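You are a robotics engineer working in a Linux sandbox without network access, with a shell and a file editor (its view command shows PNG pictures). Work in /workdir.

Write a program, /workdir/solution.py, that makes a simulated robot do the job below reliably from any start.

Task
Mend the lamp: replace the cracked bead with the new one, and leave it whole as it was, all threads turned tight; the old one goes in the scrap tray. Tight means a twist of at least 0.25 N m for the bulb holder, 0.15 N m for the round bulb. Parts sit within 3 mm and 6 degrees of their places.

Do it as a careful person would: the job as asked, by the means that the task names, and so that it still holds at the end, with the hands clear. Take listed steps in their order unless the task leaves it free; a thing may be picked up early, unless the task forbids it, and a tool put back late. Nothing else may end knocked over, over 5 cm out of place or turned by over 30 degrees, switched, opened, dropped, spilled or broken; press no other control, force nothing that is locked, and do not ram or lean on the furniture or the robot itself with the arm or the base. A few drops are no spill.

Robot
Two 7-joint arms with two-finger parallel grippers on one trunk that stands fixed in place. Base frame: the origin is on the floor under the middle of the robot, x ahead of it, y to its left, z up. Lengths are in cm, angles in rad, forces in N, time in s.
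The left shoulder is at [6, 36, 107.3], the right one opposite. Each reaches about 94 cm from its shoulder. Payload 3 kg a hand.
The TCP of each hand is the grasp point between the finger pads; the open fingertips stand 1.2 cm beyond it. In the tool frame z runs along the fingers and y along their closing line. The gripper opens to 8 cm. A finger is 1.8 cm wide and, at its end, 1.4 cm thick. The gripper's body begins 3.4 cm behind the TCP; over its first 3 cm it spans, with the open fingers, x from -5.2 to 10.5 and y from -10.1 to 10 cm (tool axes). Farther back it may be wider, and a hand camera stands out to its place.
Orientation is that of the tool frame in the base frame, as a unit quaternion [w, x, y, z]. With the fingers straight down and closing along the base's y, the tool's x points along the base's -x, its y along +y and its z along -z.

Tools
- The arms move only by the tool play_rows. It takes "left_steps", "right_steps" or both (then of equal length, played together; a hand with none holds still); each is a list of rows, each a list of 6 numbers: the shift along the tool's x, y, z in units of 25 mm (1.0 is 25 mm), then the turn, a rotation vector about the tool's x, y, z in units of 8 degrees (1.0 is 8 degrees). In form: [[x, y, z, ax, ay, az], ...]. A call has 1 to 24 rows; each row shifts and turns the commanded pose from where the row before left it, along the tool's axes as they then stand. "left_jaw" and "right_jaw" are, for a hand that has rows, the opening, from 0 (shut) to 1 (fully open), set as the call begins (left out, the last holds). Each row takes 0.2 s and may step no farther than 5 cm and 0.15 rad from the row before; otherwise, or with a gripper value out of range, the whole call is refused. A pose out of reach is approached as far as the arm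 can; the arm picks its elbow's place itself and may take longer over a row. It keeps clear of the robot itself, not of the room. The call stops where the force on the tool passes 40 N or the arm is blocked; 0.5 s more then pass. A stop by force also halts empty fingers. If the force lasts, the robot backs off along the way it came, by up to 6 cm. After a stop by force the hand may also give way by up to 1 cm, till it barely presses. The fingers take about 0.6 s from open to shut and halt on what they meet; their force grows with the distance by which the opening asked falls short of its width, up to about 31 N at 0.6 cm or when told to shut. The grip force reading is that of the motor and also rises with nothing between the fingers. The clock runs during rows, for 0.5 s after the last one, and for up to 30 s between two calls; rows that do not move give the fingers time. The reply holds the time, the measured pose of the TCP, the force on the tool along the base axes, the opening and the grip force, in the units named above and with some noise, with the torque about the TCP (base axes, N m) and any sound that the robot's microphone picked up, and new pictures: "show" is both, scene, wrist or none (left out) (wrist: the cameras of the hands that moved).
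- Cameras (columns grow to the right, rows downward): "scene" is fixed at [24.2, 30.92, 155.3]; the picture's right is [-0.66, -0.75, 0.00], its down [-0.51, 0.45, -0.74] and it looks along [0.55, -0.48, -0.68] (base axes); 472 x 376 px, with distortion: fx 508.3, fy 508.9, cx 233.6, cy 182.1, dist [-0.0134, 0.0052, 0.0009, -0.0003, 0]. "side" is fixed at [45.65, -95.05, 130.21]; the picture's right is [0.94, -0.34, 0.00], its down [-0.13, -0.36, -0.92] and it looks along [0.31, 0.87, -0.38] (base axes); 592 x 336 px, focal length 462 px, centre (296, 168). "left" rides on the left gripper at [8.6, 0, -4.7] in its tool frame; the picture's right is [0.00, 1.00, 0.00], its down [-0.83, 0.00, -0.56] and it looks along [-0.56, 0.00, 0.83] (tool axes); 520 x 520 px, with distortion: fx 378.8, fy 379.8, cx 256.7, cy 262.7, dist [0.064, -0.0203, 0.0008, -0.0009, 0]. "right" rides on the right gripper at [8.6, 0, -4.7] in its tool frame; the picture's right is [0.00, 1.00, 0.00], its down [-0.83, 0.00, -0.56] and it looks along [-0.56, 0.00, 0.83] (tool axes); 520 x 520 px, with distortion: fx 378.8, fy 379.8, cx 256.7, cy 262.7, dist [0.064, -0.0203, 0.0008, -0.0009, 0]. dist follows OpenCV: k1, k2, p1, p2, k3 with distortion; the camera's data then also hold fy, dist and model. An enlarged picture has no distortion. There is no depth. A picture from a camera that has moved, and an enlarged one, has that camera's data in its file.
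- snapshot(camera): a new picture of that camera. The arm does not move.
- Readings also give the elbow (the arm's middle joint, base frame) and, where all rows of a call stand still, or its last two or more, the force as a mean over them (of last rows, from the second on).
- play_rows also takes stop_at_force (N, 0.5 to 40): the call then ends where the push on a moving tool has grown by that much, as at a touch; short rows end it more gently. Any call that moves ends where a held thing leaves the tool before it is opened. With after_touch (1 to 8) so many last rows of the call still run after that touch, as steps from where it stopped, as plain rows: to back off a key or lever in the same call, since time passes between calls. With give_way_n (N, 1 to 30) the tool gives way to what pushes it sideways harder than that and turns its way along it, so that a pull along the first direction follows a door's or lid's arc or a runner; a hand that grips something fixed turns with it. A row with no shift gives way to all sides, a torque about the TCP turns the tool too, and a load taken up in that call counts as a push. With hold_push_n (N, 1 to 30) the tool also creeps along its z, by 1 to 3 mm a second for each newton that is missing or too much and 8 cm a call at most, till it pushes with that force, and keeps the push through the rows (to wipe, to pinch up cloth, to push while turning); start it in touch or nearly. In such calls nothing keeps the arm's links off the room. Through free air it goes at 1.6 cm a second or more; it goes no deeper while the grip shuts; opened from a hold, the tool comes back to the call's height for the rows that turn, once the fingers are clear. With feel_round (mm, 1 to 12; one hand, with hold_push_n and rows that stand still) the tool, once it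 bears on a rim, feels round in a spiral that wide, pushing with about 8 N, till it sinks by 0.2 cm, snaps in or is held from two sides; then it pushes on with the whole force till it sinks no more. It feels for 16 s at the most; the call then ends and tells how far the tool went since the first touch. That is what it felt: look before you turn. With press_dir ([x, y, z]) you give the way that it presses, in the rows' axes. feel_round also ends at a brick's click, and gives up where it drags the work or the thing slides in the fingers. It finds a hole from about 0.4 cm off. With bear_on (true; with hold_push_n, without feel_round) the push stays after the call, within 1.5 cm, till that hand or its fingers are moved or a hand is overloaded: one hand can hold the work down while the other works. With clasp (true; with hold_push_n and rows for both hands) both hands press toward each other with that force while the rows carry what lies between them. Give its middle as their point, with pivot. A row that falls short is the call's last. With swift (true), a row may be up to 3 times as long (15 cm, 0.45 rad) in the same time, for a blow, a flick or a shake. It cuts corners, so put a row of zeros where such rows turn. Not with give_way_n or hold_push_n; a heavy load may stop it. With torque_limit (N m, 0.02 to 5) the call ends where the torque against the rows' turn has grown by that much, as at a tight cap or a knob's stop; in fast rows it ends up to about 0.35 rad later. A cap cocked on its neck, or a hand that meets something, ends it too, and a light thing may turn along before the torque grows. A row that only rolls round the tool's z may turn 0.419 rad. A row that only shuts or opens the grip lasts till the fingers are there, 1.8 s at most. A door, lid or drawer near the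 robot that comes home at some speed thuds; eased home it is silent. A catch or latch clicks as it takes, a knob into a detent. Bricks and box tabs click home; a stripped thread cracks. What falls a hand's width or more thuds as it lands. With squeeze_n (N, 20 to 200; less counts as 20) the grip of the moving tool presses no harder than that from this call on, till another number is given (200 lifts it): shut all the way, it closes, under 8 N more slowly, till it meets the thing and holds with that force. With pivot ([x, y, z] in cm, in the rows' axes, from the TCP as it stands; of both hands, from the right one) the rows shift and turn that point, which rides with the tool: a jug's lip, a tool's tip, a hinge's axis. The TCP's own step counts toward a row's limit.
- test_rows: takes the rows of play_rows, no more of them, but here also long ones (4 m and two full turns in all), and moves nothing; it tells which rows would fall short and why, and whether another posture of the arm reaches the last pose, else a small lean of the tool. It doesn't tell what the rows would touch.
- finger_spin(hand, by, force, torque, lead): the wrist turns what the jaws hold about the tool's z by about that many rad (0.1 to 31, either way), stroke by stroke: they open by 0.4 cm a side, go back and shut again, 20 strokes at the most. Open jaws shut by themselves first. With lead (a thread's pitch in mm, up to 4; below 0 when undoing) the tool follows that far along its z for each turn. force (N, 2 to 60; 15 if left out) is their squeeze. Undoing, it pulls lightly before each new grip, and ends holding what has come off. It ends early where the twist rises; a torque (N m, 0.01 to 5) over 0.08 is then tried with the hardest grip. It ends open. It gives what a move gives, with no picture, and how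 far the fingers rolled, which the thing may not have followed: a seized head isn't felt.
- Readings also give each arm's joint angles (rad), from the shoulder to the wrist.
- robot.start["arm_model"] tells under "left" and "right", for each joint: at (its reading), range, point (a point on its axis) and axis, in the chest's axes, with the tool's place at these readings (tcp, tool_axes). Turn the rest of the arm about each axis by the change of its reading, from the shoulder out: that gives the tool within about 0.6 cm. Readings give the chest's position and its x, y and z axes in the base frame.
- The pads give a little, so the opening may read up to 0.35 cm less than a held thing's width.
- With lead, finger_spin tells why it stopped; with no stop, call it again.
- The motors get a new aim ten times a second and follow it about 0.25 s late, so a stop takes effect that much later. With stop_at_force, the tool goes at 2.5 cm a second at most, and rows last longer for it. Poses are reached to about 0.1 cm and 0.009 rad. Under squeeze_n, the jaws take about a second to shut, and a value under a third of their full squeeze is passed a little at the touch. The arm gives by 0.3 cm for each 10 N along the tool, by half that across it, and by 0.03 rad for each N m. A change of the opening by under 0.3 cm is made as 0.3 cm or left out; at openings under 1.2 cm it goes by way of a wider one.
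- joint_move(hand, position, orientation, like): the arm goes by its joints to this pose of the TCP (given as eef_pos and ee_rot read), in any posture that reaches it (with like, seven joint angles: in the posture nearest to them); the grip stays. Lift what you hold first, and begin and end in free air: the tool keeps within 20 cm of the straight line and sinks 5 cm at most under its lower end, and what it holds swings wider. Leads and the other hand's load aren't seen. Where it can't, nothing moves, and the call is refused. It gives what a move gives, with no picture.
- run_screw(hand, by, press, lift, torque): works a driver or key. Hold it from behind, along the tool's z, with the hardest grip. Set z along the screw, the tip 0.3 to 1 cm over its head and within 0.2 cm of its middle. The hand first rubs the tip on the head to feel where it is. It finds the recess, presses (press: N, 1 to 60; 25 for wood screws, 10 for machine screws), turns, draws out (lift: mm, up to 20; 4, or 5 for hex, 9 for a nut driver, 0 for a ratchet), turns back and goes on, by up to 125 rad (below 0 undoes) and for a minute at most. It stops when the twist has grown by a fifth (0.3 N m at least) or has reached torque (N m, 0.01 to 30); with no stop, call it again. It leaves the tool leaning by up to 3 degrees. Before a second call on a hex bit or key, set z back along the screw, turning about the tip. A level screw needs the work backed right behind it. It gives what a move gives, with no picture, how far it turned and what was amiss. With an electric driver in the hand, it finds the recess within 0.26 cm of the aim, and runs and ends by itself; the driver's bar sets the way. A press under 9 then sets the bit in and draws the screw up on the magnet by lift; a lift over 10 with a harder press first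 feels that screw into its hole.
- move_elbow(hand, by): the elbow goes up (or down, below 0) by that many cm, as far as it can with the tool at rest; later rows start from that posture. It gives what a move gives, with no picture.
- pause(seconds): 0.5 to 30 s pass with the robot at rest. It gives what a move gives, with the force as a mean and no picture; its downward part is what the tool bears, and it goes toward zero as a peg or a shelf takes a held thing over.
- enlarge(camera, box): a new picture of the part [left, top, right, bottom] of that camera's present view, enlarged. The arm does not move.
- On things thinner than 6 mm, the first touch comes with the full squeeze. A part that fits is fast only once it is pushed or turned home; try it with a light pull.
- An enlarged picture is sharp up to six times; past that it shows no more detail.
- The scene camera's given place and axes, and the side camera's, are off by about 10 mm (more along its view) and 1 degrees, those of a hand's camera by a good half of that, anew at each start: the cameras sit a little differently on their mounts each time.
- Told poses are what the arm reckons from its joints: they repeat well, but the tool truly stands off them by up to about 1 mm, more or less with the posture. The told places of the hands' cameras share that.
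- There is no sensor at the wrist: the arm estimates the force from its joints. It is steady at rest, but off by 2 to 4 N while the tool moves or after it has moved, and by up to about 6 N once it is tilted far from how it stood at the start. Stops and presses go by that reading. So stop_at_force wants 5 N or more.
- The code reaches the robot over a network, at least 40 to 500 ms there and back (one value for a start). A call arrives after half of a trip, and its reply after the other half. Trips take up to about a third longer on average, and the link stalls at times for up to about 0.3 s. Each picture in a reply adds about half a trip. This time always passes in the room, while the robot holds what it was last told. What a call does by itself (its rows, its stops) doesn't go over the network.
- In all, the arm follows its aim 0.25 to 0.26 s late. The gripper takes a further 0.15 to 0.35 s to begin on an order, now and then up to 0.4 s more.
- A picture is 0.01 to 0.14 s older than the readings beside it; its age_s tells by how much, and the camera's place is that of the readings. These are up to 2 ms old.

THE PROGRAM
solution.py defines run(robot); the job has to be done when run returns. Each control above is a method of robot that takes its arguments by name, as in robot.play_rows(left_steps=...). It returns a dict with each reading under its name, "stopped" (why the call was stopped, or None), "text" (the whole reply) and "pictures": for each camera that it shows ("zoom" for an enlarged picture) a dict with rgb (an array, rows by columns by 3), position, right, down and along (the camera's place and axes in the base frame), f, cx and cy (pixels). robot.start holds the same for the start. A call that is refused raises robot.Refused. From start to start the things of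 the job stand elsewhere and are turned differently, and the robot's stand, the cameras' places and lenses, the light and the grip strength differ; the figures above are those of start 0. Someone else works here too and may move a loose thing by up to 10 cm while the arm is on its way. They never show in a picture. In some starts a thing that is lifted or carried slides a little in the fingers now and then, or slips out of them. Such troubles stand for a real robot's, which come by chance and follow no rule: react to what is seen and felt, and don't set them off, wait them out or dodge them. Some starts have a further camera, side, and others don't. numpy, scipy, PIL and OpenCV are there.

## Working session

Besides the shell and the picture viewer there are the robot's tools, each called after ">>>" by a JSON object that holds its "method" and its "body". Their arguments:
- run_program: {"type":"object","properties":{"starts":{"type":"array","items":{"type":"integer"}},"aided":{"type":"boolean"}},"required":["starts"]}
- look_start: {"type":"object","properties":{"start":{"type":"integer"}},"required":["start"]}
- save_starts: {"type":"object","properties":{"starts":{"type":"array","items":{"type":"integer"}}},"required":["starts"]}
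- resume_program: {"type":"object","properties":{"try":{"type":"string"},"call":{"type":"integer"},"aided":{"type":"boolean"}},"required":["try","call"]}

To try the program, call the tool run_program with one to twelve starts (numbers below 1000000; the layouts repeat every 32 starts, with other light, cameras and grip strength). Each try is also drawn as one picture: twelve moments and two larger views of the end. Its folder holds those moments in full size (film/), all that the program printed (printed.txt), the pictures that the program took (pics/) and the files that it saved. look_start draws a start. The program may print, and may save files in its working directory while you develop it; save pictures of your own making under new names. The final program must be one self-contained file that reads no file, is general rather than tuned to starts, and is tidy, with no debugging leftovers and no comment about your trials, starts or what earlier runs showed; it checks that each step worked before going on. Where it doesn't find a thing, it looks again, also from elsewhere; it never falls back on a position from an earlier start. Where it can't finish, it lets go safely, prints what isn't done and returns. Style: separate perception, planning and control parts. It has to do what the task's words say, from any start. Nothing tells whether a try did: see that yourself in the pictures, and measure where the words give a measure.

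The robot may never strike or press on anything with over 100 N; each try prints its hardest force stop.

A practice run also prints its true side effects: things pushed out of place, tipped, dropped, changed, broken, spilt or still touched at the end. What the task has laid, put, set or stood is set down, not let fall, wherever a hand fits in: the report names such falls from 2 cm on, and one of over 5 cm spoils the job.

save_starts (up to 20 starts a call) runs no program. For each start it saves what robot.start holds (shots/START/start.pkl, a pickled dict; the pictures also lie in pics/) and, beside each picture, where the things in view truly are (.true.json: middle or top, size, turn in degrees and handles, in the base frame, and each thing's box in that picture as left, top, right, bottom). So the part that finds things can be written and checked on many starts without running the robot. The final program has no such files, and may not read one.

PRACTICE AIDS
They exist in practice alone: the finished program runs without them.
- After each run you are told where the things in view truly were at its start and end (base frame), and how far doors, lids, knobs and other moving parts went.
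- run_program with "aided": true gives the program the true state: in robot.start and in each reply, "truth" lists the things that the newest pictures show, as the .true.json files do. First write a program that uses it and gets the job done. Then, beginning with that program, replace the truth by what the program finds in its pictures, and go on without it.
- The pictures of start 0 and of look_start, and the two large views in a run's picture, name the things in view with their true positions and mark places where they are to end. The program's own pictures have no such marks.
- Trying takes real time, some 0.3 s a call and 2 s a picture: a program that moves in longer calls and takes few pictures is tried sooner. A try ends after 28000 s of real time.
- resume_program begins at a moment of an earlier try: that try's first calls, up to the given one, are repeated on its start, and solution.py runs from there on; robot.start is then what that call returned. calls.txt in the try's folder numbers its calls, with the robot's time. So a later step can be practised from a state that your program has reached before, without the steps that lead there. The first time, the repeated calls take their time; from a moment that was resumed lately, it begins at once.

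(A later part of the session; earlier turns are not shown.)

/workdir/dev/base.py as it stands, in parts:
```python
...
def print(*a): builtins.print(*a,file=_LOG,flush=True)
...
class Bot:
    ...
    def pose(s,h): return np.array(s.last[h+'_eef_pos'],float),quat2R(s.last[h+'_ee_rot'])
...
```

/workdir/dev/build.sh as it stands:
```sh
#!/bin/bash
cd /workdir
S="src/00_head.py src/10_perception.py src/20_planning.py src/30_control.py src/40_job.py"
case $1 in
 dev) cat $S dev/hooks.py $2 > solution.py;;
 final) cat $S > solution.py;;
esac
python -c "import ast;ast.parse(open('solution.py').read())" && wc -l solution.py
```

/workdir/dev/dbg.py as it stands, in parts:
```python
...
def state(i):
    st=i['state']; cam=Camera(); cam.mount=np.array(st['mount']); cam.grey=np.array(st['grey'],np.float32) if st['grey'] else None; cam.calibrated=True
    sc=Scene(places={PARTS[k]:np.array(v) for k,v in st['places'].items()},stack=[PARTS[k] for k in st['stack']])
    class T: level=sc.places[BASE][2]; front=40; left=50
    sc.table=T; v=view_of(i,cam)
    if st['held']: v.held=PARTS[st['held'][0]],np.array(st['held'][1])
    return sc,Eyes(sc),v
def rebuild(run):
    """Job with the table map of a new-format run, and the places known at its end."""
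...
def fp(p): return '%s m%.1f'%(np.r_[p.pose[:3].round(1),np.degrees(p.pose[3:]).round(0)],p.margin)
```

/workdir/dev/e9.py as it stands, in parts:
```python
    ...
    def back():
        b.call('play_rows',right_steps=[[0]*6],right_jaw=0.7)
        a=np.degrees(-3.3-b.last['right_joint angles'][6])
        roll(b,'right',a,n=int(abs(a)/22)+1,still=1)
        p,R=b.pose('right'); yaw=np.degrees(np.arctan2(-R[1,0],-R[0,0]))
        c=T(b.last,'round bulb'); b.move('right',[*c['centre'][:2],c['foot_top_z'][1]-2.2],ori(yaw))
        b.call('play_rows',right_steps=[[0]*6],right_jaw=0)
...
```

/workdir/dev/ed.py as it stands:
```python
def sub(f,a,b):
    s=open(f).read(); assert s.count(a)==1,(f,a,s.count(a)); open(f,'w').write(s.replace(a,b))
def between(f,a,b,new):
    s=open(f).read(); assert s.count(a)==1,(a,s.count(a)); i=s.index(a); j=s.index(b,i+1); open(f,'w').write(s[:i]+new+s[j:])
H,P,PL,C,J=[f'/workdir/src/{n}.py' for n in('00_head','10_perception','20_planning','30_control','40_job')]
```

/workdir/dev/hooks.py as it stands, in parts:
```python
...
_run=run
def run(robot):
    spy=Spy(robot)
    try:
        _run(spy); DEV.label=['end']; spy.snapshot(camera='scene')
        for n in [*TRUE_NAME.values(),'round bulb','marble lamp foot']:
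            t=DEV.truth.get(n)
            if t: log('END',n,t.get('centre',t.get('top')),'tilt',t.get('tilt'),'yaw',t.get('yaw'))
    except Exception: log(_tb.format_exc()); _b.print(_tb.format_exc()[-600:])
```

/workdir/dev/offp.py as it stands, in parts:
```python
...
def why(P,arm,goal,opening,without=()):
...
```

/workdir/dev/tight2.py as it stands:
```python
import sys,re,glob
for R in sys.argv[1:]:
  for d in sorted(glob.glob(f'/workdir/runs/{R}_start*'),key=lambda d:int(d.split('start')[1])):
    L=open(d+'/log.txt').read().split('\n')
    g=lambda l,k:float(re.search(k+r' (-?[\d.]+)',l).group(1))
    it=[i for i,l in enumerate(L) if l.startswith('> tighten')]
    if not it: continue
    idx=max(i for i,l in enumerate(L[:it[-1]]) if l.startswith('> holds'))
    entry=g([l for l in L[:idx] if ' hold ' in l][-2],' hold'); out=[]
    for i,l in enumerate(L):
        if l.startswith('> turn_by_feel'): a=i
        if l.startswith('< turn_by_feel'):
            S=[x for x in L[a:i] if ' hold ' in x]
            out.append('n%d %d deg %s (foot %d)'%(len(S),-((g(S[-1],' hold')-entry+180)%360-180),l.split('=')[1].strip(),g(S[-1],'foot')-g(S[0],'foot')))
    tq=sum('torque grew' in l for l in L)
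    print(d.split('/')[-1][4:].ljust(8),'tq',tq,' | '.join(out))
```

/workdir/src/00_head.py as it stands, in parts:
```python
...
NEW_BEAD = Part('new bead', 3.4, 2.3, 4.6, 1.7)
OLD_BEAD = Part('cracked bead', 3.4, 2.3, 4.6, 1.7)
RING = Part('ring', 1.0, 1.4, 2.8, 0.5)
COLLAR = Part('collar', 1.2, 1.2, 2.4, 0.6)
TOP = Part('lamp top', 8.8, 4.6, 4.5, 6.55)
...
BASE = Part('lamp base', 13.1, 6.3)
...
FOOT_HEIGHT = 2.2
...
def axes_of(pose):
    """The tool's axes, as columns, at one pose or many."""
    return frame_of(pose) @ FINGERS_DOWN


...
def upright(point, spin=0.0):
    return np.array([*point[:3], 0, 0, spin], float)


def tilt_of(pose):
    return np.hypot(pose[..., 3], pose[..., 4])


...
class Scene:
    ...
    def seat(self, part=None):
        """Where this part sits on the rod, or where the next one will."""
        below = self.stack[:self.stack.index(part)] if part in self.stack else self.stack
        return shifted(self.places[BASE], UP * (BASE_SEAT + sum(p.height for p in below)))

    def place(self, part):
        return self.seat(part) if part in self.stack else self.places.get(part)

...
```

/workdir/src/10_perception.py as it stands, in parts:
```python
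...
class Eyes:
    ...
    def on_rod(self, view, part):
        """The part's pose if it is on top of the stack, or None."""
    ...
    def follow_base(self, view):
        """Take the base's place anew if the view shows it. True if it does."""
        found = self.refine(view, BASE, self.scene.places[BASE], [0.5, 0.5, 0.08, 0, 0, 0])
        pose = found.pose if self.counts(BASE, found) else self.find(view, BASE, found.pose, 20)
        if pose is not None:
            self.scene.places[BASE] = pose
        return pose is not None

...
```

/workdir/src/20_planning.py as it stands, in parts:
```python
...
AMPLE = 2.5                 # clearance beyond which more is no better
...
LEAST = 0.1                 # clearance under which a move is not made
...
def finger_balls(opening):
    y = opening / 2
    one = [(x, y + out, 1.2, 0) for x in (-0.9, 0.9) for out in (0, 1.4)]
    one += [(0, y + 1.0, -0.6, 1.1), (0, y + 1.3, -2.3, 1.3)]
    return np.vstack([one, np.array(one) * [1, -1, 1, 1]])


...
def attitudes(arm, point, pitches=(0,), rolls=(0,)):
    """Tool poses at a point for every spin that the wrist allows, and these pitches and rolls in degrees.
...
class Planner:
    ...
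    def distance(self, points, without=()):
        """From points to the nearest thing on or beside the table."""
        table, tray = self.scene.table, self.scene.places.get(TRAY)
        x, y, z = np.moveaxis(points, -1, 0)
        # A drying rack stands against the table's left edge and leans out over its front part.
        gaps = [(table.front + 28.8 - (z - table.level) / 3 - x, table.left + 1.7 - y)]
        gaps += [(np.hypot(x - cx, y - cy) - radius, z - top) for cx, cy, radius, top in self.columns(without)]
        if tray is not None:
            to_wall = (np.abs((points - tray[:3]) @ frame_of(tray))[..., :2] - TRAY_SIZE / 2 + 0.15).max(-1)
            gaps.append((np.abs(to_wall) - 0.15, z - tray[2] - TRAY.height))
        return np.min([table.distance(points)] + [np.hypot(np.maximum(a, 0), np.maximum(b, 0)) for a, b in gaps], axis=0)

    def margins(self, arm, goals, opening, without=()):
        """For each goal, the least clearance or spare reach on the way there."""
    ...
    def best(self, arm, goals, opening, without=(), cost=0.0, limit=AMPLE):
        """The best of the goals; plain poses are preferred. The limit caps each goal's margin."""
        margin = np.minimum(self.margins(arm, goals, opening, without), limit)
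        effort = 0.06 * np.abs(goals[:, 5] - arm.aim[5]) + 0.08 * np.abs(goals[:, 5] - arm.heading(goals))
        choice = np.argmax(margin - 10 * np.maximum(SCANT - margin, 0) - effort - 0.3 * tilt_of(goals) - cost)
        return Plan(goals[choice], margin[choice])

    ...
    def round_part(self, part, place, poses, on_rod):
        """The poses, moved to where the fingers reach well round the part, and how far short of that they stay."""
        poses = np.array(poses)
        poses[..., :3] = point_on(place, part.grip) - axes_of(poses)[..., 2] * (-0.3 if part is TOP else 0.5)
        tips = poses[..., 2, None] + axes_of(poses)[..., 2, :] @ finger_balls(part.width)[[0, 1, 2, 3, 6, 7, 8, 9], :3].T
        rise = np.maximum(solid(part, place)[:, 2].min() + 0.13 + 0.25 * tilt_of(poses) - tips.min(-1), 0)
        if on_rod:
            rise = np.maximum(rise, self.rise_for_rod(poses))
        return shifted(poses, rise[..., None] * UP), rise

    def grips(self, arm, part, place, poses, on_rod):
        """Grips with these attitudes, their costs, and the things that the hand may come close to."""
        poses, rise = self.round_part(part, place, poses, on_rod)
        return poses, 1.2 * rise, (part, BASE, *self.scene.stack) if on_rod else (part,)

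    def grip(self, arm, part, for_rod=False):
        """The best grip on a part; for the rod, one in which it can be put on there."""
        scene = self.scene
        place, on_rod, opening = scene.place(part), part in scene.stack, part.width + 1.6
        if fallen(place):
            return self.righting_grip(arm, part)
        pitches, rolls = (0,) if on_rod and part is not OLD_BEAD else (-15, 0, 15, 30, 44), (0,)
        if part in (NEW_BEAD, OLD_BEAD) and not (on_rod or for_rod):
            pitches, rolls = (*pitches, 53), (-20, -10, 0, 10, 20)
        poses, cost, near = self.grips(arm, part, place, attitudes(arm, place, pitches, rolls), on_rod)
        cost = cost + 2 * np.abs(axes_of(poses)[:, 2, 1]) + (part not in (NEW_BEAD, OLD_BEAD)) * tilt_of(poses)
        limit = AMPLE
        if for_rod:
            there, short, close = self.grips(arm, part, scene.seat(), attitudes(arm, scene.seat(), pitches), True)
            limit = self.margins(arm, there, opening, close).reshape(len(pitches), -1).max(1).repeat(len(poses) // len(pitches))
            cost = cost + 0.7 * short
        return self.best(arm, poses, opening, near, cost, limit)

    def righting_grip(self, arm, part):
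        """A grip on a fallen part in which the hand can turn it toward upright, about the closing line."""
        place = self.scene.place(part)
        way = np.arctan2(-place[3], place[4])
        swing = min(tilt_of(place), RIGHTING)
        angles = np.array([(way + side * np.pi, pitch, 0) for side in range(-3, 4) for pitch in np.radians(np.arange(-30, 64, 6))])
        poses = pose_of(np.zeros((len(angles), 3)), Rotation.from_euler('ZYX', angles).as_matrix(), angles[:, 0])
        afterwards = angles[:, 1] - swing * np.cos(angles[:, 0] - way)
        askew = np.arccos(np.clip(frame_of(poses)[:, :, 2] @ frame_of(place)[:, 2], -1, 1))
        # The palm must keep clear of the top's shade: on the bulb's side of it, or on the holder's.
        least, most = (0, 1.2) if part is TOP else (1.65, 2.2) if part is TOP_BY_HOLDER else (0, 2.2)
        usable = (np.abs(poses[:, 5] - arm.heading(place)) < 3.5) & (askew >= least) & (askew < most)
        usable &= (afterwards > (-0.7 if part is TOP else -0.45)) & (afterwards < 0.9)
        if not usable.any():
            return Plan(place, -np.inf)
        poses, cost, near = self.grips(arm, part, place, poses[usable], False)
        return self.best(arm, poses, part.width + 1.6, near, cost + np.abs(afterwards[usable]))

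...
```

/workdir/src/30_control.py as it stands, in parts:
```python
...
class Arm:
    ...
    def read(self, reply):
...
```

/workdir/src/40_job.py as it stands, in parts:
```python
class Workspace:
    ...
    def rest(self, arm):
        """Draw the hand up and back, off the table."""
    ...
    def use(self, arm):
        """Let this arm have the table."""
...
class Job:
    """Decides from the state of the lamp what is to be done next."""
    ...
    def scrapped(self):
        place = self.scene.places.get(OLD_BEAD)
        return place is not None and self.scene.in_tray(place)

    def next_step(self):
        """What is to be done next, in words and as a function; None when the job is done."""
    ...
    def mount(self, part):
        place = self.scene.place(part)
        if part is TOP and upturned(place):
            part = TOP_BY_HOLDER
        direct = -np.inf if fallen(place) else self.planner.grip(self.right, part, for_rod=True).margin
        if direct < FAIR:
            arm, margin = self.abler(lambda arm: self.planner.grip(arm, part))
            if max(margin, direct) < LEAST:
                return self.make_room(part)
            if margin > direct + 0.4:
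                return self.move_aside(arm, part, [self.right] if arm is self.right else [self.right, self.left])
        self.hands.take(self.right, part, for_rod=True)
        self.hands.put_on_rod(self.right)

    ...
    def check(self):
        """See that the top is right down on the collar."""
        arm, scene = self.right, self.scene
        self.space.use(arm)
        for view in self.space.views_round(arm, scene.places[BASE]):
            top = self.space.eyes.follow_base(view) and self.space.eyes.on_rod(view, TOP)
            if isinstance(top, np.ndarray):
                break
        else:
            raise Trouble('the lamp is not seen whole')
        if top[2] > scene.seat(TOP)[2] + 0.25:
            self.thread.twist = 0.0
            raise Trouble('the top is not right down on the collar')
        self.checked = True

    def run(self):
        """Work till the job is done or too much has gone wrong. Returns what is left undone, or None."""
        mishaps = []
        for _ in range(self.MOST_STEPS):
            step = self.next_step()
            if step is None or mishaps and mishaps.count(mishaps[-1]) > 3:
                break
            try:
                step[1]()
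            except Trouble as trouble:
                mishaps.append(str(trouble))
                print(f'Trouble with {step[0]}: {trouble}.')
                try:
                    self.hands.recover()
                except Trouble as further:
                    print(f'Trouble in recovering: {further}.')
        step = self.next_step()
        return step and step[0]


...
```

```bash
cd /workdir && cat dev/dbg.py dev/offp.py dev/q8.py dev/drop.py | cut -c1-200
```

```text
# offline replay helper for new-format runs
from offp import *
def entry(run,n):
    return [i for i in load(run) if i['n']==n][0]
def state(i):
    st=i['state']; cam=Camera(); cam.mount=np.array(st['mount']); cam.grey=np.array(st['grey'],np.float32) if st['grey'] else None; cam.calibrated=True
    sc=Scene(places={PARTS[k]:np.array(v) for k,v in st['places'].items()},stack=[PARTS[k] for k in st['stack']])
    class T: level=sc.places[BASE][2]; front=40; left=50
    sc.table=T; v=view_of(i,cam)
    if st['held']: v.held=PARTS[st['held'][0]],np.array(st['held'][1])
    return sc,Eyes(sc),v
def rebuild(run):
    """Job with the table map of a new-format run, and the places known at its end."""
    import os
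    n=int(run.split('start')[1]); J=Job(FakeRobot(n)); f=f'/workdir/dev/cache_{run}.pkl'
    d=load(run)
    if not os.path.exists(f):
        S=[i for i in d if i['label'].startswith('survey')]; after=d[len(S)]
        sc,E,_=state(after); cam=_.camera
        V=[view_of(i,cam) for i in S]; E.map_table(V)
        pickle.dump((sc.table.__dict__,{p.name:v for p,v in sc.places.items()}),open(f,'wb'))
    t,pl=pickle.load(open(f,'rb')); T=TableMap.__new__(TableMap); T.__dict__=t
    J.scene.table=T; J.scene.places={PARTS[k]:v for k,v in pl.items()}
    return J,d
def fp(p): return '%s m%.1f'%(np.r_[p.pose[:3].round(1),np.degrees(p.pose[3:]).round(0)],p.margin)
# offline: planner on real surveys
import sys,pickle,time; sys.path.insert(0,'/workdir/dev'); sys.path.insert(0,'/workdir')
from off import *
exec(''.join(open('/workdir/src/'+f).read() for f in('20_planning.py','30_control.py','40_job.py')))
class FakeRobot:
    class Refused(Exception): pass
    def __init__(s,n): s.start=pickle.load(open(f'/workdir/shots/{n}/start.pkl','rb'))
def put(arm,pose):
    for p in np.linspace(arm.aim,pose,30): 
        j,short=arm.model.follow(arm.joints[None],p[None]); arm.joints=j[0]
    arm.aim=np.array(pose,float); arm.pose=arm.aim.copy(); return short
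def setup(r):
    n=int(r.split('start')[1]); J=Job(FakeRobot(n)); sc,E=J.scene,J.space.eyes; cam=J.right.camera
    d=load(r); C=[i for i in d if i['label'] in('overview','calib')]; V=[view_of(i,cam) for i in C]
    assert E.find_lamp(V[:2])
    for k in (3,len(V)): E.calibrate(V[:k],1.5)
    E.map_table(V)
    for part in (TRAY,NEW_BEAD):
        ok=any(E.spot(v,part,sc.places[BASE]) for v in V[::-1])
        print(r,part.name,ok,ok and (sc.places[part]-true(C[-1],part))[:3])
    E.map_table(V)
    return n,sc,cam
if __name__=='__main__':
    pickle.dump({r:setup(r) for r in RUNS},open('/workdir/dev/setup.pkl','wb'))
PARTS={p.name:p for p in TRUE_NAME}
def job_of(r,S={}):
    if not S: S.update(pickle.load(open('/workdir/dev/setup.pkl','rb')))
    n,sc,cam=S[r]; J=Job(FakeRobot(n)); J.scene.table=sc.table; J.scene.places={PARTS[p.name]:v.copy() for p,v in sc.places.items()}; J.scene.stack=[PARTS[p.name] for p in sc.stack]; J.right.camera=ca
    return J
def why(P,arm,goal,opening,without=()):
    model, fingers = arm.model, finger_balls(opening); goals=goal[None]
    corners = [np.broadcast_to(p, goals.shape) for p in [arm.aim, *P.route(arm, goals), goals]]
    joints = np.tile(arm.joints, (len(goals), 1)); out=[]
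    for leg, steps in enumerate((6, 12, 4, 3)):
        for share in np.arange(1, steps + 1) / steps:
            joints, short = model.follow(joints, corners[leg] + share * (corners[leg + 1] - corners[leg]))
        centres, radii = model.balls(joints, fingers); c = (P.distance(centres, without) - radii)[0]; n=len(fingers)
        above = (centres[..., 2] - radii - P.scene.table.level)[0]
        lim=np.minimum(joints - model.limits[:, 0], model.limits[:, 1] - joints)[0]
        k=n+c[n:].argmin()
        out.append('leg%d fing %.1f body %.1f(#%d %s) above %.1f q4 %.2f lim %.2f(%d) short %.2f'%(leg,c[:n].min()*4,c[k],k-n,centres[0,k].round(0),above[n:].min()+.7,joints[0,3],lim.min(),lim.argmin(
    return '\n      '.join(out[2:])
from dbg import *
J,d=rebuild('026_start30'); sc=J.scene; P=J.planner; R,L=J.right,J.left
i=[i for i in d if i['cam']=='right' and 'collar' in i['state']['places']][-1]; s2,_,_=state(i); sc.places=s2.places; sc.stack=s2.stack
R.read(i['read']); R.aim=R.pose.copy(); print({k.name:v.round(1).tolist() for k,v in sc.places.items()},i['truth']['black collar'],i['truth']['bulb stand']['centre'])
p=P.grip(R,COLLAR); print(fp(p)); print(why(P,R,p.pose,4,(COLLAR,)))
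del sc.places[TOP]; p=P.grip(R,COLLAR); print(fp(p)); print(why(P,R,p.pose,4,(COLLAR,)))
cv2.imwrite('/workdir/view/m.png',cv2.imread(i['file']))
SCEN={16: ([60.43, -28.67, 117.05, 50.69, 21.4, 115.1], [['collar', 'set_aside', 0.3], ['ring', 'set_aside', 0.3]]), 20: ([53.46, -25.7, 117.52, 52.46, 20.36, 111.14], [['ring', 'put_on_rod', 0.55], [

def _dropper(r,k,state={}):
    if 'mine' not in state:
        here=np.r_[r.start['right_eef_pos'],r.start['left_eef_pos']]
        n=min(SCEN,key=lambda n:np.abs(np.array(SCEN[n][0])-here).sum()); state['mine']=list(SCEN[n][1]) if np.abs(np.array(SCEN[n][0])-here).sum()<.2 else []; log('SCENARIO',n,state['mine'],np.abs(np
    J=DEV.job
    if J is None or not state['mine']: return
    a=J.space.active; name,label,frac=state['mine'][0]; key=a.side+'_steps'; rows=k.get(key)
    if not a.held or a.held.name!=name or DEV.label[-1].split()[0]!=label or not rows or len(rows)<6: return
    state['mine'].pop(0); n=min(int(frac*len(rows)),len(rows)-1)
    if n: r.play_rows(**{key:rows[:n]})
    o=r.play_rows(**{key:(rows[n:n+3]+[[0]*6]*3)[:3],a.side+'_jaw':(a.width+1.2)/8})
    log('DROPPED',name,label,o[a.side+'_eef_pos'],[l for l in o['text'].split('\n') if 'heard' in l])
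    k[key]=(rows[n+3:]+[[0]*6]*4)[:24]; k[a.side+'_jaw']=0.
DEV.before.append(_dropper)
```

```bash
cd /workdir && cat > dev/q9.py <<'E'
from dbg import *
J,d=rebuild('027_start20'); sc=J.scene; P=J.planner; R,L=J.right,J.left
i=[i for i in d if i['cam']=='right' and 'ring' in i['state']['places']][-1]; s2,_,_=state(i); sc.places=s2.places; sc.stack=s2.stack
R.read(i['read']); R.aim=R.pose.copy(); print({k.name:v.round(1).tolist() for k,v in sc.places.items()},[p.name for p in sc.stack],i['truth'].get('brass ring'))
p=P.grip(R,RING); print(fp(p)); print(why(P,R,p.pose,4.4,(RING,)))
cv2.imwrite('/workdir/view/m.png',cv2.imread(i['file']))
import time
for pitches,rolls in [((-15,0,15,30,44),(0,)),((-45,-30,-15,0,15,30,44,53),(0,)),((-30,-15,0,15,30,44,53),(-20,-10,0,10,20))]:
    poses,cost,near=P.grips(R,RING,sc.place(RING),attitudes(R,sc.place(RING),pitches,rolls),False)
    for op in (4.4,3.8):
        m=P.margins(R,poses,op,near); k=m.argmax(); print(pitches,rolls,op,m.max(),poses[k].round(2),cost[k]); print(why(P,R,poses[k],op,near))
E
cd dev && python q9.py
```

```text
{'lamp base': [66.5, -1.0, 73.9, 0.0, 0.0, 0.0], 'lamp top': [67.7, -20.4, 74.0, 0.0, 0.0, 0.0], 'collar': [63.3, -35.5, 74.0, 0.0, 0.0, 0.0], 'scrap tray': [83.1, 2.0, 74.0, 0.0, 0.0, 1.4], 'cracked bead': [82.8, 1.9, 74.4, 0.0, 0.0, 0.0], 'ring': [64.4, -3.8, 76.2, 0.0, 0.0, 0.0]} ['new bead'] {'name': 'brass ring', 'centre': [64.6, -4.0, 76.7], 'size': [2.8, 2.7, 1.0], 'yaw': -72.0, 'tilt': 0, 'foot_top_z': [76.2, 77.2]}
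[ 64.1  -3.8  78.    7.  -43.  189. ] m-0.3
leg2 fing 10.0 body 4.0(#15 [63. -4. 92.]) above 8.8 q4 2.22 lim 0.14(6) short 0.00
      leg3 fing -0.3 body 0.1(#15 [67. -3. 88.]) above 5.2 q4 2.06 lim 0.15(6) short 0.00
(-15, 0, 15, 30, 44) (0,) 4.4 -0.339948826443754 [64.07 -3.83 78.03  0.12 -0.76  3.3 ] 1.1408599336434349
leg2 fing 10.0 body 4.0(#15 [63. -4. 92.]) above 8.8 q4 2.22 lim 0.14(6) short 0.00
      leg3 fing -0.3 body 0.1(#15 [67. -3. 88.]) above 5.2 q4 2.06 lim 0.15(6) short 0.00
(-15, 0, 15, 30, 44) (0,) 3.8 -0.558907914310323 [64.07 -3.83 78.03  0.12 -0.76  3.3 ] 1.1408599336434349
leg2 fing 10.1 body 4.0(#15 [63. -4. 92.]) above 8.8 q4 2.22 lim 0.14(6) short 0.00
      leg3 fing -0.6 body 0.1(#15 [67. -3. 88.]) above 5.2 q4 2.06 lim 0.15(6) short 0.00
(-45, -30, -15, 0, 15, 30, 44, 53) (0,) 4.4 0.4203272963044713 [64.26 -3.97 77.97  0.41 -0.32  0.9 ] 0.9805409718584087
leg2 fing 11.8 body 4.5(#0 [ 67. -13.  87.]) above 7.1 q4 1.99 lim 0.22(3) short 0.00
      leg3 fing 1.5 body 0.4(#14 [64. -4. 85.]) above 2.8 q4 1.85 lim 0.18(3) short 0.00
(-45, -30, -15, 0, 15, 30, 44, 53) (0,) 3.8 0.4203272963044713 [64.26 -3.97 77.97  0.41 -0.32  0.9 ] 0.9805409718584087
leg2 fing 11.4 body 4.5(#0 [ 67. -13.  87.]) above 7.1 q4 1.99 lim 0.22(3) short 0.00
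      leg3 fing 1.5 body 0.4(#14 [64. -4. 85.]) above 2.8 q4 1.85 lim 0.18(3) short 0.00
(-30, -15, 0, 15, 30, 44, 53) (-20, -10, 0, 10, 20) 4.4 0.8999226027317861 [64.29 -4.   78.38  0.47 -0.28  0.75] 1.4825013573302726
leg2 fing 10.6 body 3.0(#0 [ 67. -14.  86.]) above 7.4 q4 1.98 lim 0.29(3) short 0.00
      leg3 fing 1.0 body 0.9(#14 [65. -5. 86.]) above 3.2 q4 1.86 lim 0.24(3) short 0.00
(-30, -15, 0, 15, 30, 44, 53) (-20, -10, 0, 10, 20) 3.8 0.9944579065840458 [64.41 -4.07 78.76  0.62 -0.02  1.  ] 1.9608574801325176
leg2 fing 11.0 body 3.2(#9 [ 70. -16.  88.]) above 7.4 q4 1.87 lim 0.33(3) short 0.00
      leg3 fing 1.0 body 1.1(#14 [66. -6. 86.]) above 3.3 q4 1.79 lim 0.28(3) short 0.00
```

```bash
cd /workdir && cat > dev/q10.py <<'E'
from dbg import *
import time
for run in ['027_start20','027_start16']:
  J,d=rebuild(run); sc=J.scene; P=J.planner; R,L=J.right,J.left
  i=[i for i in d if i['cam']=='right' and 'put_on_rod ring' in i['label'] or 'put_on_rod' in i['label'] and i['state']['stack']==['new bead']][0]; s2,_,_=state(i); sc.places=s2.places; sc.stack=s2.stack
  R.read(i['read']); R.aim=R.pose.copy(); print(run,{k.name:v.round(1).tolist() for k,v in sc.places.items()},[p.name for p in sc.stack])
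  B=sc.places[BASE]
  for part,stack in ((RING,[NEW_BEAD]),(COLLAR,[NEW_BEAD,RING])):
    sc.stack=stack; sc.places.pop(RING,None); sc.places.pop(COLLAR,None)
    for rad in (3.5,4.5,5.5):
      rows=[[],[],[]]
      for a in np.arange(8)*np.pi/4:
        sc.places[part]=upright(B[:3]+[rad*np.cos(a),rad*np.sin(a),2.2])
        for row,(pitches,rolls) in zip(rows,[((-15,0,15,30,44),(0,)),((-30,-15,0,15,30,44),(0,)),((-30,-15,0,15,30,44),(-15,0,15))]):
          poses,cost,near=P.grips(R,part,sc.place(part),attitudes(R,sc.place(part),pitches,rolls),False)
          m=P.margins(R,poses,part.width+1.6,near); row.append('%4.1f'%m.max())
      print(part.name,rad,' | '.join(' '.join(r) for r in rows))
E
cd dev && time python q10.py
```

```text
027_start20 {'lamp base': [66.4, -1.0, 74.0, 0.0, 0.0, 0.0], 'lamp top': [67.7, -20.4, 74.0, 0.0, 0.0, 0.0], 'collar': [63.3, -35.5, 74.0, 0.0, 0.0, 0.0], 'ring': [58.9, -12.9, 74.0, 0.0, 0.0, 0.0], 'scrap tray': [83.1, 2.0, 74.0, 0.0, 0.0, 1.4], 'cracked bead': [82.8, 1.9, 74.4, 0.0, 0.0, 0.0]} ['new bead']
ring 3.5 -0.1 -0.1  0.0  0.0  0.0  0.0  0.0 -0.1 | -0.1 -0.1  0.4  0.4  0.4  0.0  0.0 -0.1 |  0.1  0.1  0.4  0.7  0.7  0.1  0.7  0.4
ring 4.5  0.6  0.2  0.5  0.5  0.4  0.2  0.5  0.5 |  0.6  0.2  1.0  1.0  1.0  0.6  0.5  0.5 |  0.6  0.2  1.1  1.8  1.6  0.9  1.6  1.6
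ring 5.5  0.7  0.8  1.3  1.3  1.3  1.3  1.0  1.3 |  0.7  0.8  1.3  1.3  1.3  1.3  1.0  1.3 |  0.7  0.8  2.5  2.5  2.5  1.7  2.1  2.1
collar 3.5 -0.2 -0.1  0.0  0.0  0.0  0.0  0.0 -0.1 | -0.2 -0.1  0.1  0.4  0.4  0.0  0.0 -0.1 |  0.1  0.1  0.3  0.7  0.7  0.0  0.7  0.4
collar 4.5  0.5  0.2  0.5  0.5  0.4  0.2  0.5  0.5 |  0.5  0.2  1.0  1.0  1.0  0.6  0.5  0.5 |  0.5  0.2  1.3  1.6  1.6  0.9  1.6  1.6
collar 5.5  0.7  0.8  1.3  1.3  1.3  1.3  1.0  1.3 |  0.7  0.8  1.3  1.3  1.3  1.3  1.0  1.3 |  0.7  0.8  2.5  2.5  2.5  1.7  2.1  1.9
027_start16 {'lamp base': [76.8, -5.3, 74.0, 0.0, 0.0, 0.0], 'lamp top': [68.4, -19.0, 74.0, 0.0, 0.0, 0.0], 'collar': [74.4, -16.7, 74.0, 0.0, 0.0, 0.0], 'ring': [76.8, -14.5, 74.0, 0.0, 0.0, 0.0], 'scrap tray': [86.7, 9.3, 74.0, 0.0, 0.0, 0.1], 'cracked bead': [86.3, 10.2, 74.4, 0.0, 0.0, 0.0]} ['new bead']
ring 3.5 -1.4 -1.3  0.0 -0.1  0.0 -0.1 -0.1  0.0 | -1.4 -1.3  0.0  0.4  0.4  0.0  0.4  0.0 | -0.9 -1.0  0.1  0.6  0.7  0.4  0.4  0.1
ring 4.5 -1.7 -1.7  0.6  0.6  0.6  0.2  0.1  0.6 | -1.7 -1.7  1.0  1.0  1.0  0.5  0.9  0.6 |  0.0  0.0  1.0  1.8  1.8  1.2  0.9  0.7
ring 5.5 -1.0 -0.9  1.3  1.3  1.3  0.3  0.4  0.8 | -1.0 -0.9  1.3  1.3  1.3  0.3  0.4  1.0 | -0.1 -0.0  1.3  2.5  2.5  1.5  1.4  1.1
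collar 3.5 -1.4 -1.3 -0.1 -0.1 -0.1 -0.1 -0.1  0.0 | -1.4 -1.3  0.0  0.4  0.4  0.0  0.4  0.0 | -1.0 -1.0  0.1  0.5  0.5  0.4  0.4  0.1
collar 4.5 -1.7 -1.7  0.6  0.6  0.6  0.1  0.1  0.6 | -1.7 -1.7  1.0  1.0  1.0  0.5  0.9  0.6 |  0.0  0.0  1.0  1.8  1.8  1.1  0.9  0.7
collar 5.5 -1.0 -0.9  1.3  1.3  1.3  0.4  0.4  0.8 | -1.0 -0.9  1.3  1.3  1.3  0.4  0.4  1.0 | -0.1 -0.0  1.3  2.5  2.5  1.5  1.3  1.1
real	0m53.470s
user	0m53.498s
sys	0m0.136s
```

View /workdir/view/m.png

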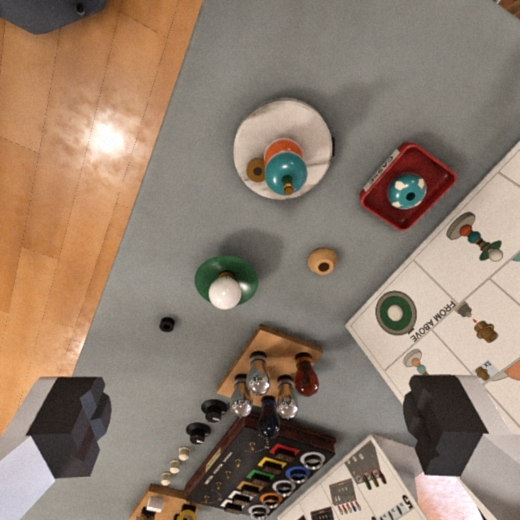

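```bash
cd /workdir && grep -h -i -o "heard[^']*" runs/02[0-7]_start*/log.txt | cut -c1-80 | sort | uniq -c | sort -rn | head; grep -h "tight to" runs/02[0-7]_start*/printed.txt | sed 's/.*tight to \([0-9.]*\).*/\1/' | sort -n | tr '\n' ' '; echo; python dev/tight2.py 027 | cut -c1-200; awk 'length>120{print FILENAME": "FNR": "length}' src/*.py
```

```text
     21 heard: thud
      3 heard: thud, thud
      2 heard: thud stopped in row 6 (right hand): the held thing left the tool; the com
      1 heard: thud stopped in row 7 (right hand): the held thing left the tool; the com
      1 heard: thud stopped in row 16 (right hand): the held thing left the tool; the co
0.41 0.44 0.45 0.46 0.46 0.47 0.48 0.49 0.51 0.51 0.52 0.52 0.53 0.54 0.54 0.55 0.55 0.55 0.55 0.55 0.56 0.56 0.57 0.57 0.57 0.57 0.57 0.60 0.61 0.61 0.62 0.63 0.65 0.67 0.68 0.71 0.74 0.82 
start16  tq 0 n42 32 deg 0.38 (foot 0) | n13 38 deg 0.36 (foot -1) | n15 44 deg 0.62 (foot -1)
start1001 tq 0 n41 29 deg 0.31 (foot -1) | n12 37 deg 0.39 (foot 0) | n12 40 deg 0.55 (foot -4)
start1002 tq 2 n42 31 deg 0.48 (foot -1) | n13 39 deg 0.22 (foot 0) | n13 44 deg 0.47 (foot -2) | n13 48 deg 0.74 (foot -3)
start1003 tq 2 n39 21 deg 0.30 (foot -1) | n11 29 deg 0.33 (foot 0) | n12 36 deg 0.34 (foot 0) | n12 43 deg 0.56 (foot -1)
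start1004 tq 1 n42 25 deg 0.22 (foot 0) | n16 39 deg 0.40 (foot -1) | n13 44 deg 0.57 (foot -2)
start1005 tq 2 n42 29 deg 0.38 (foot -1) | n13 37 deg 0.40 (foot -1) | n13 43 deg 0.60 (foot -1)
start1006 tq 0 n40 24 deg 0.24 (foot 0) | n13 39 deg 0.38 (foot 0) | n12 41 deg 0.54 (foot -6)
start1007 tq 1 n8 62 deg -0.14 (foot 0) | n37 -179 deg 0.08 (foot 0) | n40 60 deg -0.09 (foot 0) | n40 -60 deg -0.08 (foot 0) | n23 35 deg 0.39 (foot -1) | n12 40 deg 0.38 (foot -1) | n11 46 deg 0.82 
start1009 tq 0 n41 32 deg 0.37 (foot 0) | n12 36 deg 0.28 (foot -3) | n13 40 deg 0.51 (foot -3)
start1010 tq 3 n40 52 deg 0.05 (foot -1) | n40 -68 deg -0.04 (foot 0) | n41 171 deg -0.05 (foot 0) | n40 41 deg 0.50 (foot -1) | n12 47 deg 0.61 (foot -2)
start1011 tq 4 n43 21 deg 0.10 (foot -1) | n14 36 deg 0.57 (foot 0)
src/20_planning.py: 151: 121
src/20_planning.py: 206: 121
src/20_planning.py: 231: 128
src/20_planning.py: 240: 131
```

```bash
cd /workdir && cat dev/ed.py; cat src/*.py > /tmp/all.py; python - <<'E'
import ast,re,collections
s=open('/tmp/all.py').read(); t=ast.parse(s)
names=collections.Counter(re.findall(r'[A-Za-z_][A-Za-z_0-9]*',s))
defs=set()
for n in ast.walk(t):
    if isinstance(n,(ast.FunctionDef,ast.ClassDef)): defs.add(n.name)
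    if isinstance(n,ast.Name) and isinstance(n.ctx,ast.Store): defs.add(n.id)
    if isinstance(n,ast.Attribute) and isinstance(n.ctx,ast.Store): defs.add(n.attr)
    if isinstance(n,ast.alias): defs.add(n.asname or n.name)
print([d for d in defs if names[d]<2])
# unused args / locals
for f in ast.walk(t):
    if isinstance(f,ast.FunctionDef):
        loads={n.id for n in ast.walk(f) if isinstance(n,ast.Name) and isinstance(n.ctx,ast.Load)}
        st={n.id for n in ast.walk(f) if isinstance(n,ast.Name) and isinstance(n.ctx,ast.Store)}|{a.arg for a in f.args.args}
        u=st-loads-{'_','self'}
        if u: print(f.name,u)
E
```

```text
def sub(f,a,b):
    s=open(f).read(); assert s.count(a)==1,(f,a,s.count(a)); open(f,'w').write(s.replace(a,b))
def between(f,a,b,new):
    s=open(f).read(); assert s.count(a)==1,(a,s.count(a)); i=s.index(a); j=s.index(b,i+1); open(f,'w').write(s[:i]+new+s[j:])
H,P,PL,C,J=[f'/workdir/src/{n}.py' for n in('00_head','10_perception','20_planning','30_control','40_job')]
[]
grips {'arm'}
```

```bash
cd /workdir && cp -r src bak/src_ctx8_start && python - <<'E'
import sys; sys.path.insert(0,'dev')
from ed import *
# planning
sub(PL,"""        return np.min([table.distance(points)] + [np.hypot(np.maximum(a, 0), np.maximum(b, 0)) for a, b in gaps], axis=0)
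""","""        return np.min([table.distance(points), *(np.hypot(*np.maximum(gap, 0)) for gap in gaps)], axis=0)
""")
sub(PL,"""        tips = poses[..., 2, None] + axes_of(poses)[..., 2, :] @ finger_balls(part.width)[[0, 1, 2, 3, 6, 7, 8, 9], :3].T
""","""        fingers = finger_balls(part.width)
        tips = poses[..., 2, None] + axes_of(poses)[..., 2, :] @ fingers[fingers[:, 3] == 0, :3].T
""")
sub(PL,"def grips(self, arm, part, place, poses, on_rod):","def grips(self, part, place, poses, on_rod):")
between(PL,"        pitches, rolls = (0,) if on_rod and part is not OLD_BEAD","    def righting_grip","""        bead = part in (NEW_BEAD, OLD_BEAD)
        pitches, rolls = (0,) if on_rod and part is not OLD_BEAD else (-15, 0, 15, 30, 44), (0,)
        if bead and not (on_rod or for_rod):
            pitches, rolls = (*pitches, 53), (-20, -10, 0, 10, 20)
        if part in (RING, COLLAR) and not on_rod and place[2] > scene.table.level + FOOT_HEIGHT / 2:
            pitches = (-30, *pitches)       # on the lamp's foot, the hand must lean away from the rod
        poses, cost, near = self.grips(part, place, attitudes(arm, place, pitches, rolls), on_rod)
        cost = cost + 2 * np.abs(axes_of(poses)[:, 2, 1]) + (not bead) * tilt_of(poses)
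        limit = AMPLE
        if for_rod:
            there, short, close = self.grips(part, scene.seat(), attitudes(arm, scene.seat(), pitches), True)
            by_pitch = self.margins(arm, there, opening, close).reshape(len(pitches), -1).max(1)
            limit, cost = by_pitch.repeat(len(poses) // len(pitches)), cost + 0.7 * short
        return self.best(arm, poses, opening, near, cost, limit)

""")
sub(PL,"""        angles = np.array([(way + side * np.pi, pitch, 0) for side in range(-3, 4) for pitch in np.radians(np.arange(-30, 64, 6))])
""","""        angles = np.array([(way + side * np.pi, np.radians(pitch), 0)
                           for side in range(-3, 4) for pitch in range(-30, 64, 6)])
""")
sub(PL,"self.grips(arm, part, place, poses[usable], False)","self.grips(part, place, poses[usable], False)")
# job
sub(J,"            if margin > direct + 0.4:\n","            if margin > direct + 0.4 or direct < LEAST:\n")
sub(J,"""            top = self.space.eyes.follow_base(view) and self.space.eyes.on_rod(view, TOP)
            if isinstance(top, np.ndarray):
                break
""","""            top = eyes.on_rod(view, TOP) if eyes.follow_base(view) else None
            if top is not None:
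                break
""")
sub(J,"""        arm, scene = self.right, self.scene
        self.space.use(arm)
        for view in""","""        arm, scene, eyes = self.right, self.scene, self.space.eyes
        self.space.use(arm)
        for view in""")
between(J,"    def run(self):\n","def run(robot):",'''    def undone(self):
        """What the task still wants, in words."""
        stack = self.scene.stack
        wants = [] if self.scrapped() else ['the cracked bead is not in the scrap tray']
        wants += [f'the {part.name} is not in its place' for count, part in enumerate(self.MENDED, 1)
                  if stack[:count] != self.MENDED[:count]]
        return wants + ([] if self.checked else ['the top is not known to be tight on its seat'])

    def work(self):
        """Go on till the job is done or too much has gone wrong, then draw the hand back."""
        mishaps = []
        for _ in range(self.MOST_STEPS):
            step = self.next_step()
            if step is None or mishaps and mishaps.count(mishaps[-1]) > 3:
                break
            mishap = attempt(*step)
            if mishap:
                mishaps.append(mishap)
                attempt('recovering', self.hands.recover)
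        attempt('drawing the hand back', lambda: self.space.rest(self.space.active))


def attempt(name, step):
    """Do a step. If it goes wrong, or its pictures cannot be made sense of, prints and returns why."""
    try:
        step()
    except (Trouble, ValueError, cv2.error) as trouble:
        print(f'Trouble with {name}: {trouble}.')
        return f'{name}: {trouble}'
    return None


''')
s=open(J).read(); i=s.index("def run(robot):")
open(J,'w').write(s[:i]+'''def run(robot):
    job = Job(robot)
    job.work()
    undone = job.undone()
    if undone:
        print(f'The lamp is not mended: {"; ".join(undone)}.')
    else:
        print(f'The lamp is mended, tight to {job.thread.twist:.2f} N m, and the cracked bead is in the scrap tray.')
''')
E
sed -n 80,120p dev/hooks.py; grep -n "turn_by_feel" runs/027_start1001/log.txt | tail -4; tail -22 runs/027_start1001/log.txt | cut -c1-200
```

```text
_trace(Planner,'grip','mounting','setting_aside','discarding','vantage',quiet=True)
_init=Job.__init__
def _ji(s,r): _init(s,r); DEV.job=s
Job.__init__=_ji
_run=run
def run(robot):
    spy=Spy(robot)
    try:
        _run(spy); DEV.label=['end']; spy.snapshot(camera='scene')
        for n in [*TRUE_NAME.values(),'round bulb','marble lamp foot']:
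            t=DEV.truth.get(n)
            if t: log('END',n,t.get('centre',t.get('top')),'tilt',t.get('tilt'),'yaw',t.get('yaw'))
    except Exception: log(_tb.format_exc()); _b.print(_tb.format_exc()[-600:])
617:> turn_by_feel 1
631:< turn_by_feel = 0.39  
632:> turn_by_feel 1
646:< turn_by_feel = 0.55  
      [404] 767.1 r n3  [ 67.37 -30.66  92.5 ] F [-2.9 -0.4 14.8] M -0.05 w 4.26 q4 1.95 q7 -2.72 foot -77 hold -98 z86.2
      [405] 768.6 r n3  [ 67.38 -30.66  92.49] F [-6.3 -0.8 22.6] M -0.07 w 4.26 q4 1.96 q7 -2.72 foot -77 hold -98 z86.2
      [406] 769.6 r n1  [ 67.57 -30.58  92.49] F [-2.8 -0.4 20.8] M 0.42 w 4.26 q4 1.95 q7 -2.60 foot -80 hold -101 z86.2
      [407] 771.1 r n3  [ 67.52 -30.68  92.5 ] F [4.  0.2 1.7] M -0.05 w 4.26 q4 1.95 q7 -2.59 foot -81 hold -101 z86.2
      [408] 773.1 r n1 right_jaw=0.71 [ 67.54 -30.67  92.49] F [-0.3 -1.   0. ] M -0.13 w 5.65 q4 1.95 q7 -2.59 foot -81 hold -101 z86.2
< turn_by_feel = 0.55  
      [409] 774.4 r n2  [ 67.22 -30.73  97.21] F [ 0.9 -0.2 -1.1] M -0.2 w 5.65 q4 1.94 q7 -2.62
> check
      [410] 775.4 r n1 show=wrist [ 67.26 -30.69  97.26] F [ 0.5 -0.  -0.9] M -0.19 w 5.65 q4 1.93 q7 -2.62
< follow_base view = True ERR [-0.08 -0.02 -0.11] tilt 0/0 
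> rest right
      [411] 780.2 r n18  [ 56.93 -33.38 103.69] F [ 1.2  0.  -1.2] M -0.23 w 5.65 q4 2.25 q7 -1.41
      [412] 785.6 r n23  [ 35.9  -44.96 112.91] F [ 0.4  0.1 -1.1] M -0.19 w 5.65 q4 2.62 q7 -0.46
END new bead [67.7, -30.6, 82.3] tilt 0 yaw 161.0
END cracked bead [82.3, -15.3, 76.1] tilt 0 yaw 80.0
END brass ring [67.6, -30.7, 84.5] tilt 0 yaw -80.0
END black collar [67.6, -30.7, 85.6] tilt 0 yaw -83.0
END bulb holder [67.6, -30.7, 87.9] tilt 0 yaw 178.0
END orange bead [67.6, -30.7, 77.9] tilt 0 yaw -81.0
END scrap [83.1, -14.7, 74.4] tilt None yaw -99.0
END round bulb [67.6, -30.7, 91.5] tilt 0 yaw 178.0
END marble lamp foot [67.8, -30.7, 80.5] tilt 0 yaw -81.0
```

```bash
cd /workdir && tail -7 runs/027_start1001/calls.txt | cut -c1-160; tail -7 runs/027_start1007/calls.txt | cut -c1-160; grep -n "" runs/027_start1007/log.txt | tail -20 | head -6 | cut -c1-160; cat > solution.py <<'E'
def run(robot):
    def go(rows, **k):
        r = robot.play_rows(right_steps=rows, **k)
        t = {x['name']: x for x in r.get('truth', [])}
        y = [t[n]['yaw'] for n in ('marble lamp foot', 'bulb holder', 'round bulb') if n in t]
        print(r['right_moment'][2], r['right_wrist_force'][2], y, r['stopped'], [l for l in r['text'].split('\n') if 'heard' in l])
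        return r
    go([[0] * 6], show='wrist')
    f0 = go([[0] * 6], right_jaw=0)['right_wrist_force'][2]
    for _ in range(8):
        if go([[0, 0, 0.03, 0, 0, 0]] * 3)['right_wrist_force'][2] - f0 > 28:
            break
    for _ in range(6):
        go([[0, 0, 0, 0, 0, 0.5]])
    go([[0] * 6], right_jaw=0.72)
    go([[0, 0, -0.6, 0, 0, 0]] * 4, show='wrist')
E
```

```text
407 771.1 s play_rows
408 773.1 s play_rows
409 774.4 s play_rows
410 775.4 s play_rows
411 780.2 s play_rows
412 785.6 s play_rows
413 786.0 s snapshot
537 907.4 s play_rows
538 908.6 s play_rows
539 909.6 s play_rows
540 914.7 s play_rows
541 919.3 s play_rows
542 921.6 s play_rows
543 921.9 s snapshot
802:      [536] 905.5 r n3  [ 69.58 -12.46  92.56] F [1.7 2.2 0.4] M 0.05 w 4.32 q4 1.65 q7 -2.37 foot -73 hold -109 z86.2
803:      [537] 907.4 r n1 right_jaw=0.71 [ 69.59 -12.45  92.55] F [-0.9 -0.2 -1.4] M -0.05 w 5.71 q4 1.64 q7 -2.37 foot -73 hold -109 z86.2
804:< turn_by_feel = 0.82  
805:      [538] 908.6 r n2  [ 69.5  -12.52  97.49] F [ 0.1 -0.3 -0.2] M 0.03 w 5.71 q4 1.61 q7 -2.40
806:> check
807:      [539] 909.6 r n1 show=wrist [ 69.5  -12.51  97.59] F [-1.2 -1.1  0.4] M 0.03 w 5.71 q4 1.61 q7 -2.40
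```

>>> {"method": "resume_program", "body": {"try": "027_start1007", "call": 537, "aided": true}}

```text
start 1007: the program ran to its end; ended at 930 s after 17 calls; force stops 0; side effects: none; picture: runs/028_start1007/film.png
truly, at the start (base frame, cm): marble lamp foot middle [69.7, -12.3, 80.5], turned -69.0 degrees; orange bead middle [69.5, -12.4, 77.9], turned -69.0 degrees; brass ring middle [69.5, -12.4, 80.1], turned -69.0 degrees; new bead middle [85.7, -2.4, 75.7], turned -162.0 degrees; brass ring middle [69.5, -12.4, 84.5], turned -69.0 degrees; black collar middle [69.5, -12.4, 85.6], turned -69.0 degrees; green enamel shade middle [69.5, -12.4, 89.1], turned -69.0 degrees; bulb holder middle [69.5, -12.4, 87.9], turned -69.0 degrees; round bulb middle [69.5, -12.4, 91.5], turned -69.0 degrees; cracked bead middle [69.5, -12.4, 82.3], turned -69.0 degrees; scrap top [69.0, 3.8, 74.4], turned 103.0 degrees; drying tea towel middle [68.9, 44.8, 118.6], its own corners [[69.4, 33.9, 106.8], [69.6, 55.9, 108.5], [68.3, 54.8, 107.4], [68.7, 32.9, 109.3]], 6% lying open; drying tea towel middle [77.0, 44.1, 95.2], its own corners [[78.3, 31.8, 85.4], [78.2, 54.2, 85.2], [76.4, 55.7, 84.1], [76.3, 33.3, 83.9]], 5% lying open; scrap tray middle [69.0, 3.8, 75.1], turned 103.0 degrees
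truly, at the end (base frame, cm): marble lamp foot middle [69.9, -12.3, 80.5], turned -74.0 degrees; orange bead middle [69.7, -12.4, 77.9], turned -74.0 degrees; brass ring middle [69.7, -12.4, 80.1], turned -75.0 degrees; new bead middle [69.8, -12.4, 82.3], turned -17.0 degrees; brass ring middle [69.7, -12.5, 84.5], turned -75.0 degrees; black collar middle [69.7, -12.5, 85.6], turned -76.0 degrees; green enamel shade middle [69.7, -12.4, 89.1], turned 150.0 degrees; bulb holder middle [69.7, -12.4, 87.9], turned 166.0 degrees; round bulb middle [69.7, -12.4, 91.5], turned 166.0 degrees; cracked bead middle [70.0, 3.4, 76.1], turned -40.0 degrees; scrap top [69.0, 3.8, 74.4], turned 103.0 degrees; scrap tray middle [69.0, 3.8, 75.1], turned 103.0 degrees; bulb stand middle [85.0, -23.0, 75.0], turned -90.0 degrees; drying tea towel middle [68.9, 44.8, 118.6], its own corners [[69.4, 33.9, 106.8], [69.6, 55.9, 108.5], [68.3, 54.8, 107.4], [68.7, 32.9, 109.3]], 6% lying open; lamp leaflet middle [103.4, -13.0, 87.3], turned -83.0 degrees; silver valve middle [85.2, -44.7, 79.1], turned -90.0 degrees
-0.05 -1.5 [-73.0, 178.0, 178.0] None []
-0.04 -1.5 [-73.0, 178.0, 178.0] None []
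0.18 4.4 [-73.0, 178.0, 178.0] None []
0.14 8.7 [-74.0, 178.0, 178.0] None []
0.11 12.6 [-74.0, 178.0, 178.0] None []
0.08 18.4 [-74.0, 178.0, 178.0] None []
0.07 22.0 [-74.0, 178.0, 178.0] None []
0.04 26.1 [-74.0, 178.0, 178.0] None []
0.04 31.7 [-74.0, 178.0, 178.0] None []
0.65 31.7 [-74.0, 178.0, 177.0] None []
0.9 31.2 [-74.0, 176.0, 176.0] None []
0.78 29.1 [-74.0, 174.0, 173.0] None []
0.69 26.8 [-74.0, 173.0, 173.0] None []
0.76 27.9 [-74.0, 169.0, 169.0] None []
1.08 30.7 [-74.0, 166.0, 166.0] None []
-0.07 1.9 [-74.0, 166.0, 166.0] None []
0.01 0.1 [-74.0, 166.0, 166.0] None []
```

```bash
cd /workdir && grep -n "FOOT_HEIGHT / 2\|direct < LEAST\|^def attempt\|def undone" src/*.py && dev/build.sh dev dev/drop.py && awk 'length>120{print FILENAME": "FNR": "length}' src/*.py; head -1 dev/drop.py | cut -c1-400; cd dev && sed -i 's/P.grips(R,/P.grips(/' q9.py q10.py && python q9.py | sed -n 2,4p
```

```text
src/20_planning.py:228:        if part in (RING, COLLAR) and not on_rod and place[2] > scene.table.level + FOOT_HEIGHT / 2:
src/40_job.py:469:            if margin > direct + 0.4 or direct < LEAST:
src/40_job.py:496:    def undone(self):
src/40_job.py:518:def attempt(name, step):
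1849 solution.py
SCEN={16: ([60.43, -28.67, 117.05, 50.69, 21.4, 115.1], [['collar', 'set_aside', 0.3], ['ring', 'set_aside', 0.3]]), 20: ([53.46, -25.7, 117.52, 52.46, 20.36, 111.14], [['ring', 'put_on_rod', 0.55], ['collar', 'put_on_rod', 0.7]])}
[ 64.3  -4.   78.   24.  -19.   52. ] m0.4
leg2 fing 11.8 body 4.5(#0 [ 67. -13.  87.]) above 7.1 q4 1.99 lim 0.22(3) short 0.00
      leg3 fing 1.5 body 0.4(#14 [64. -4. 85.]) above 2.8 q4 1.85 lim 0.18(3) short 0.00
```

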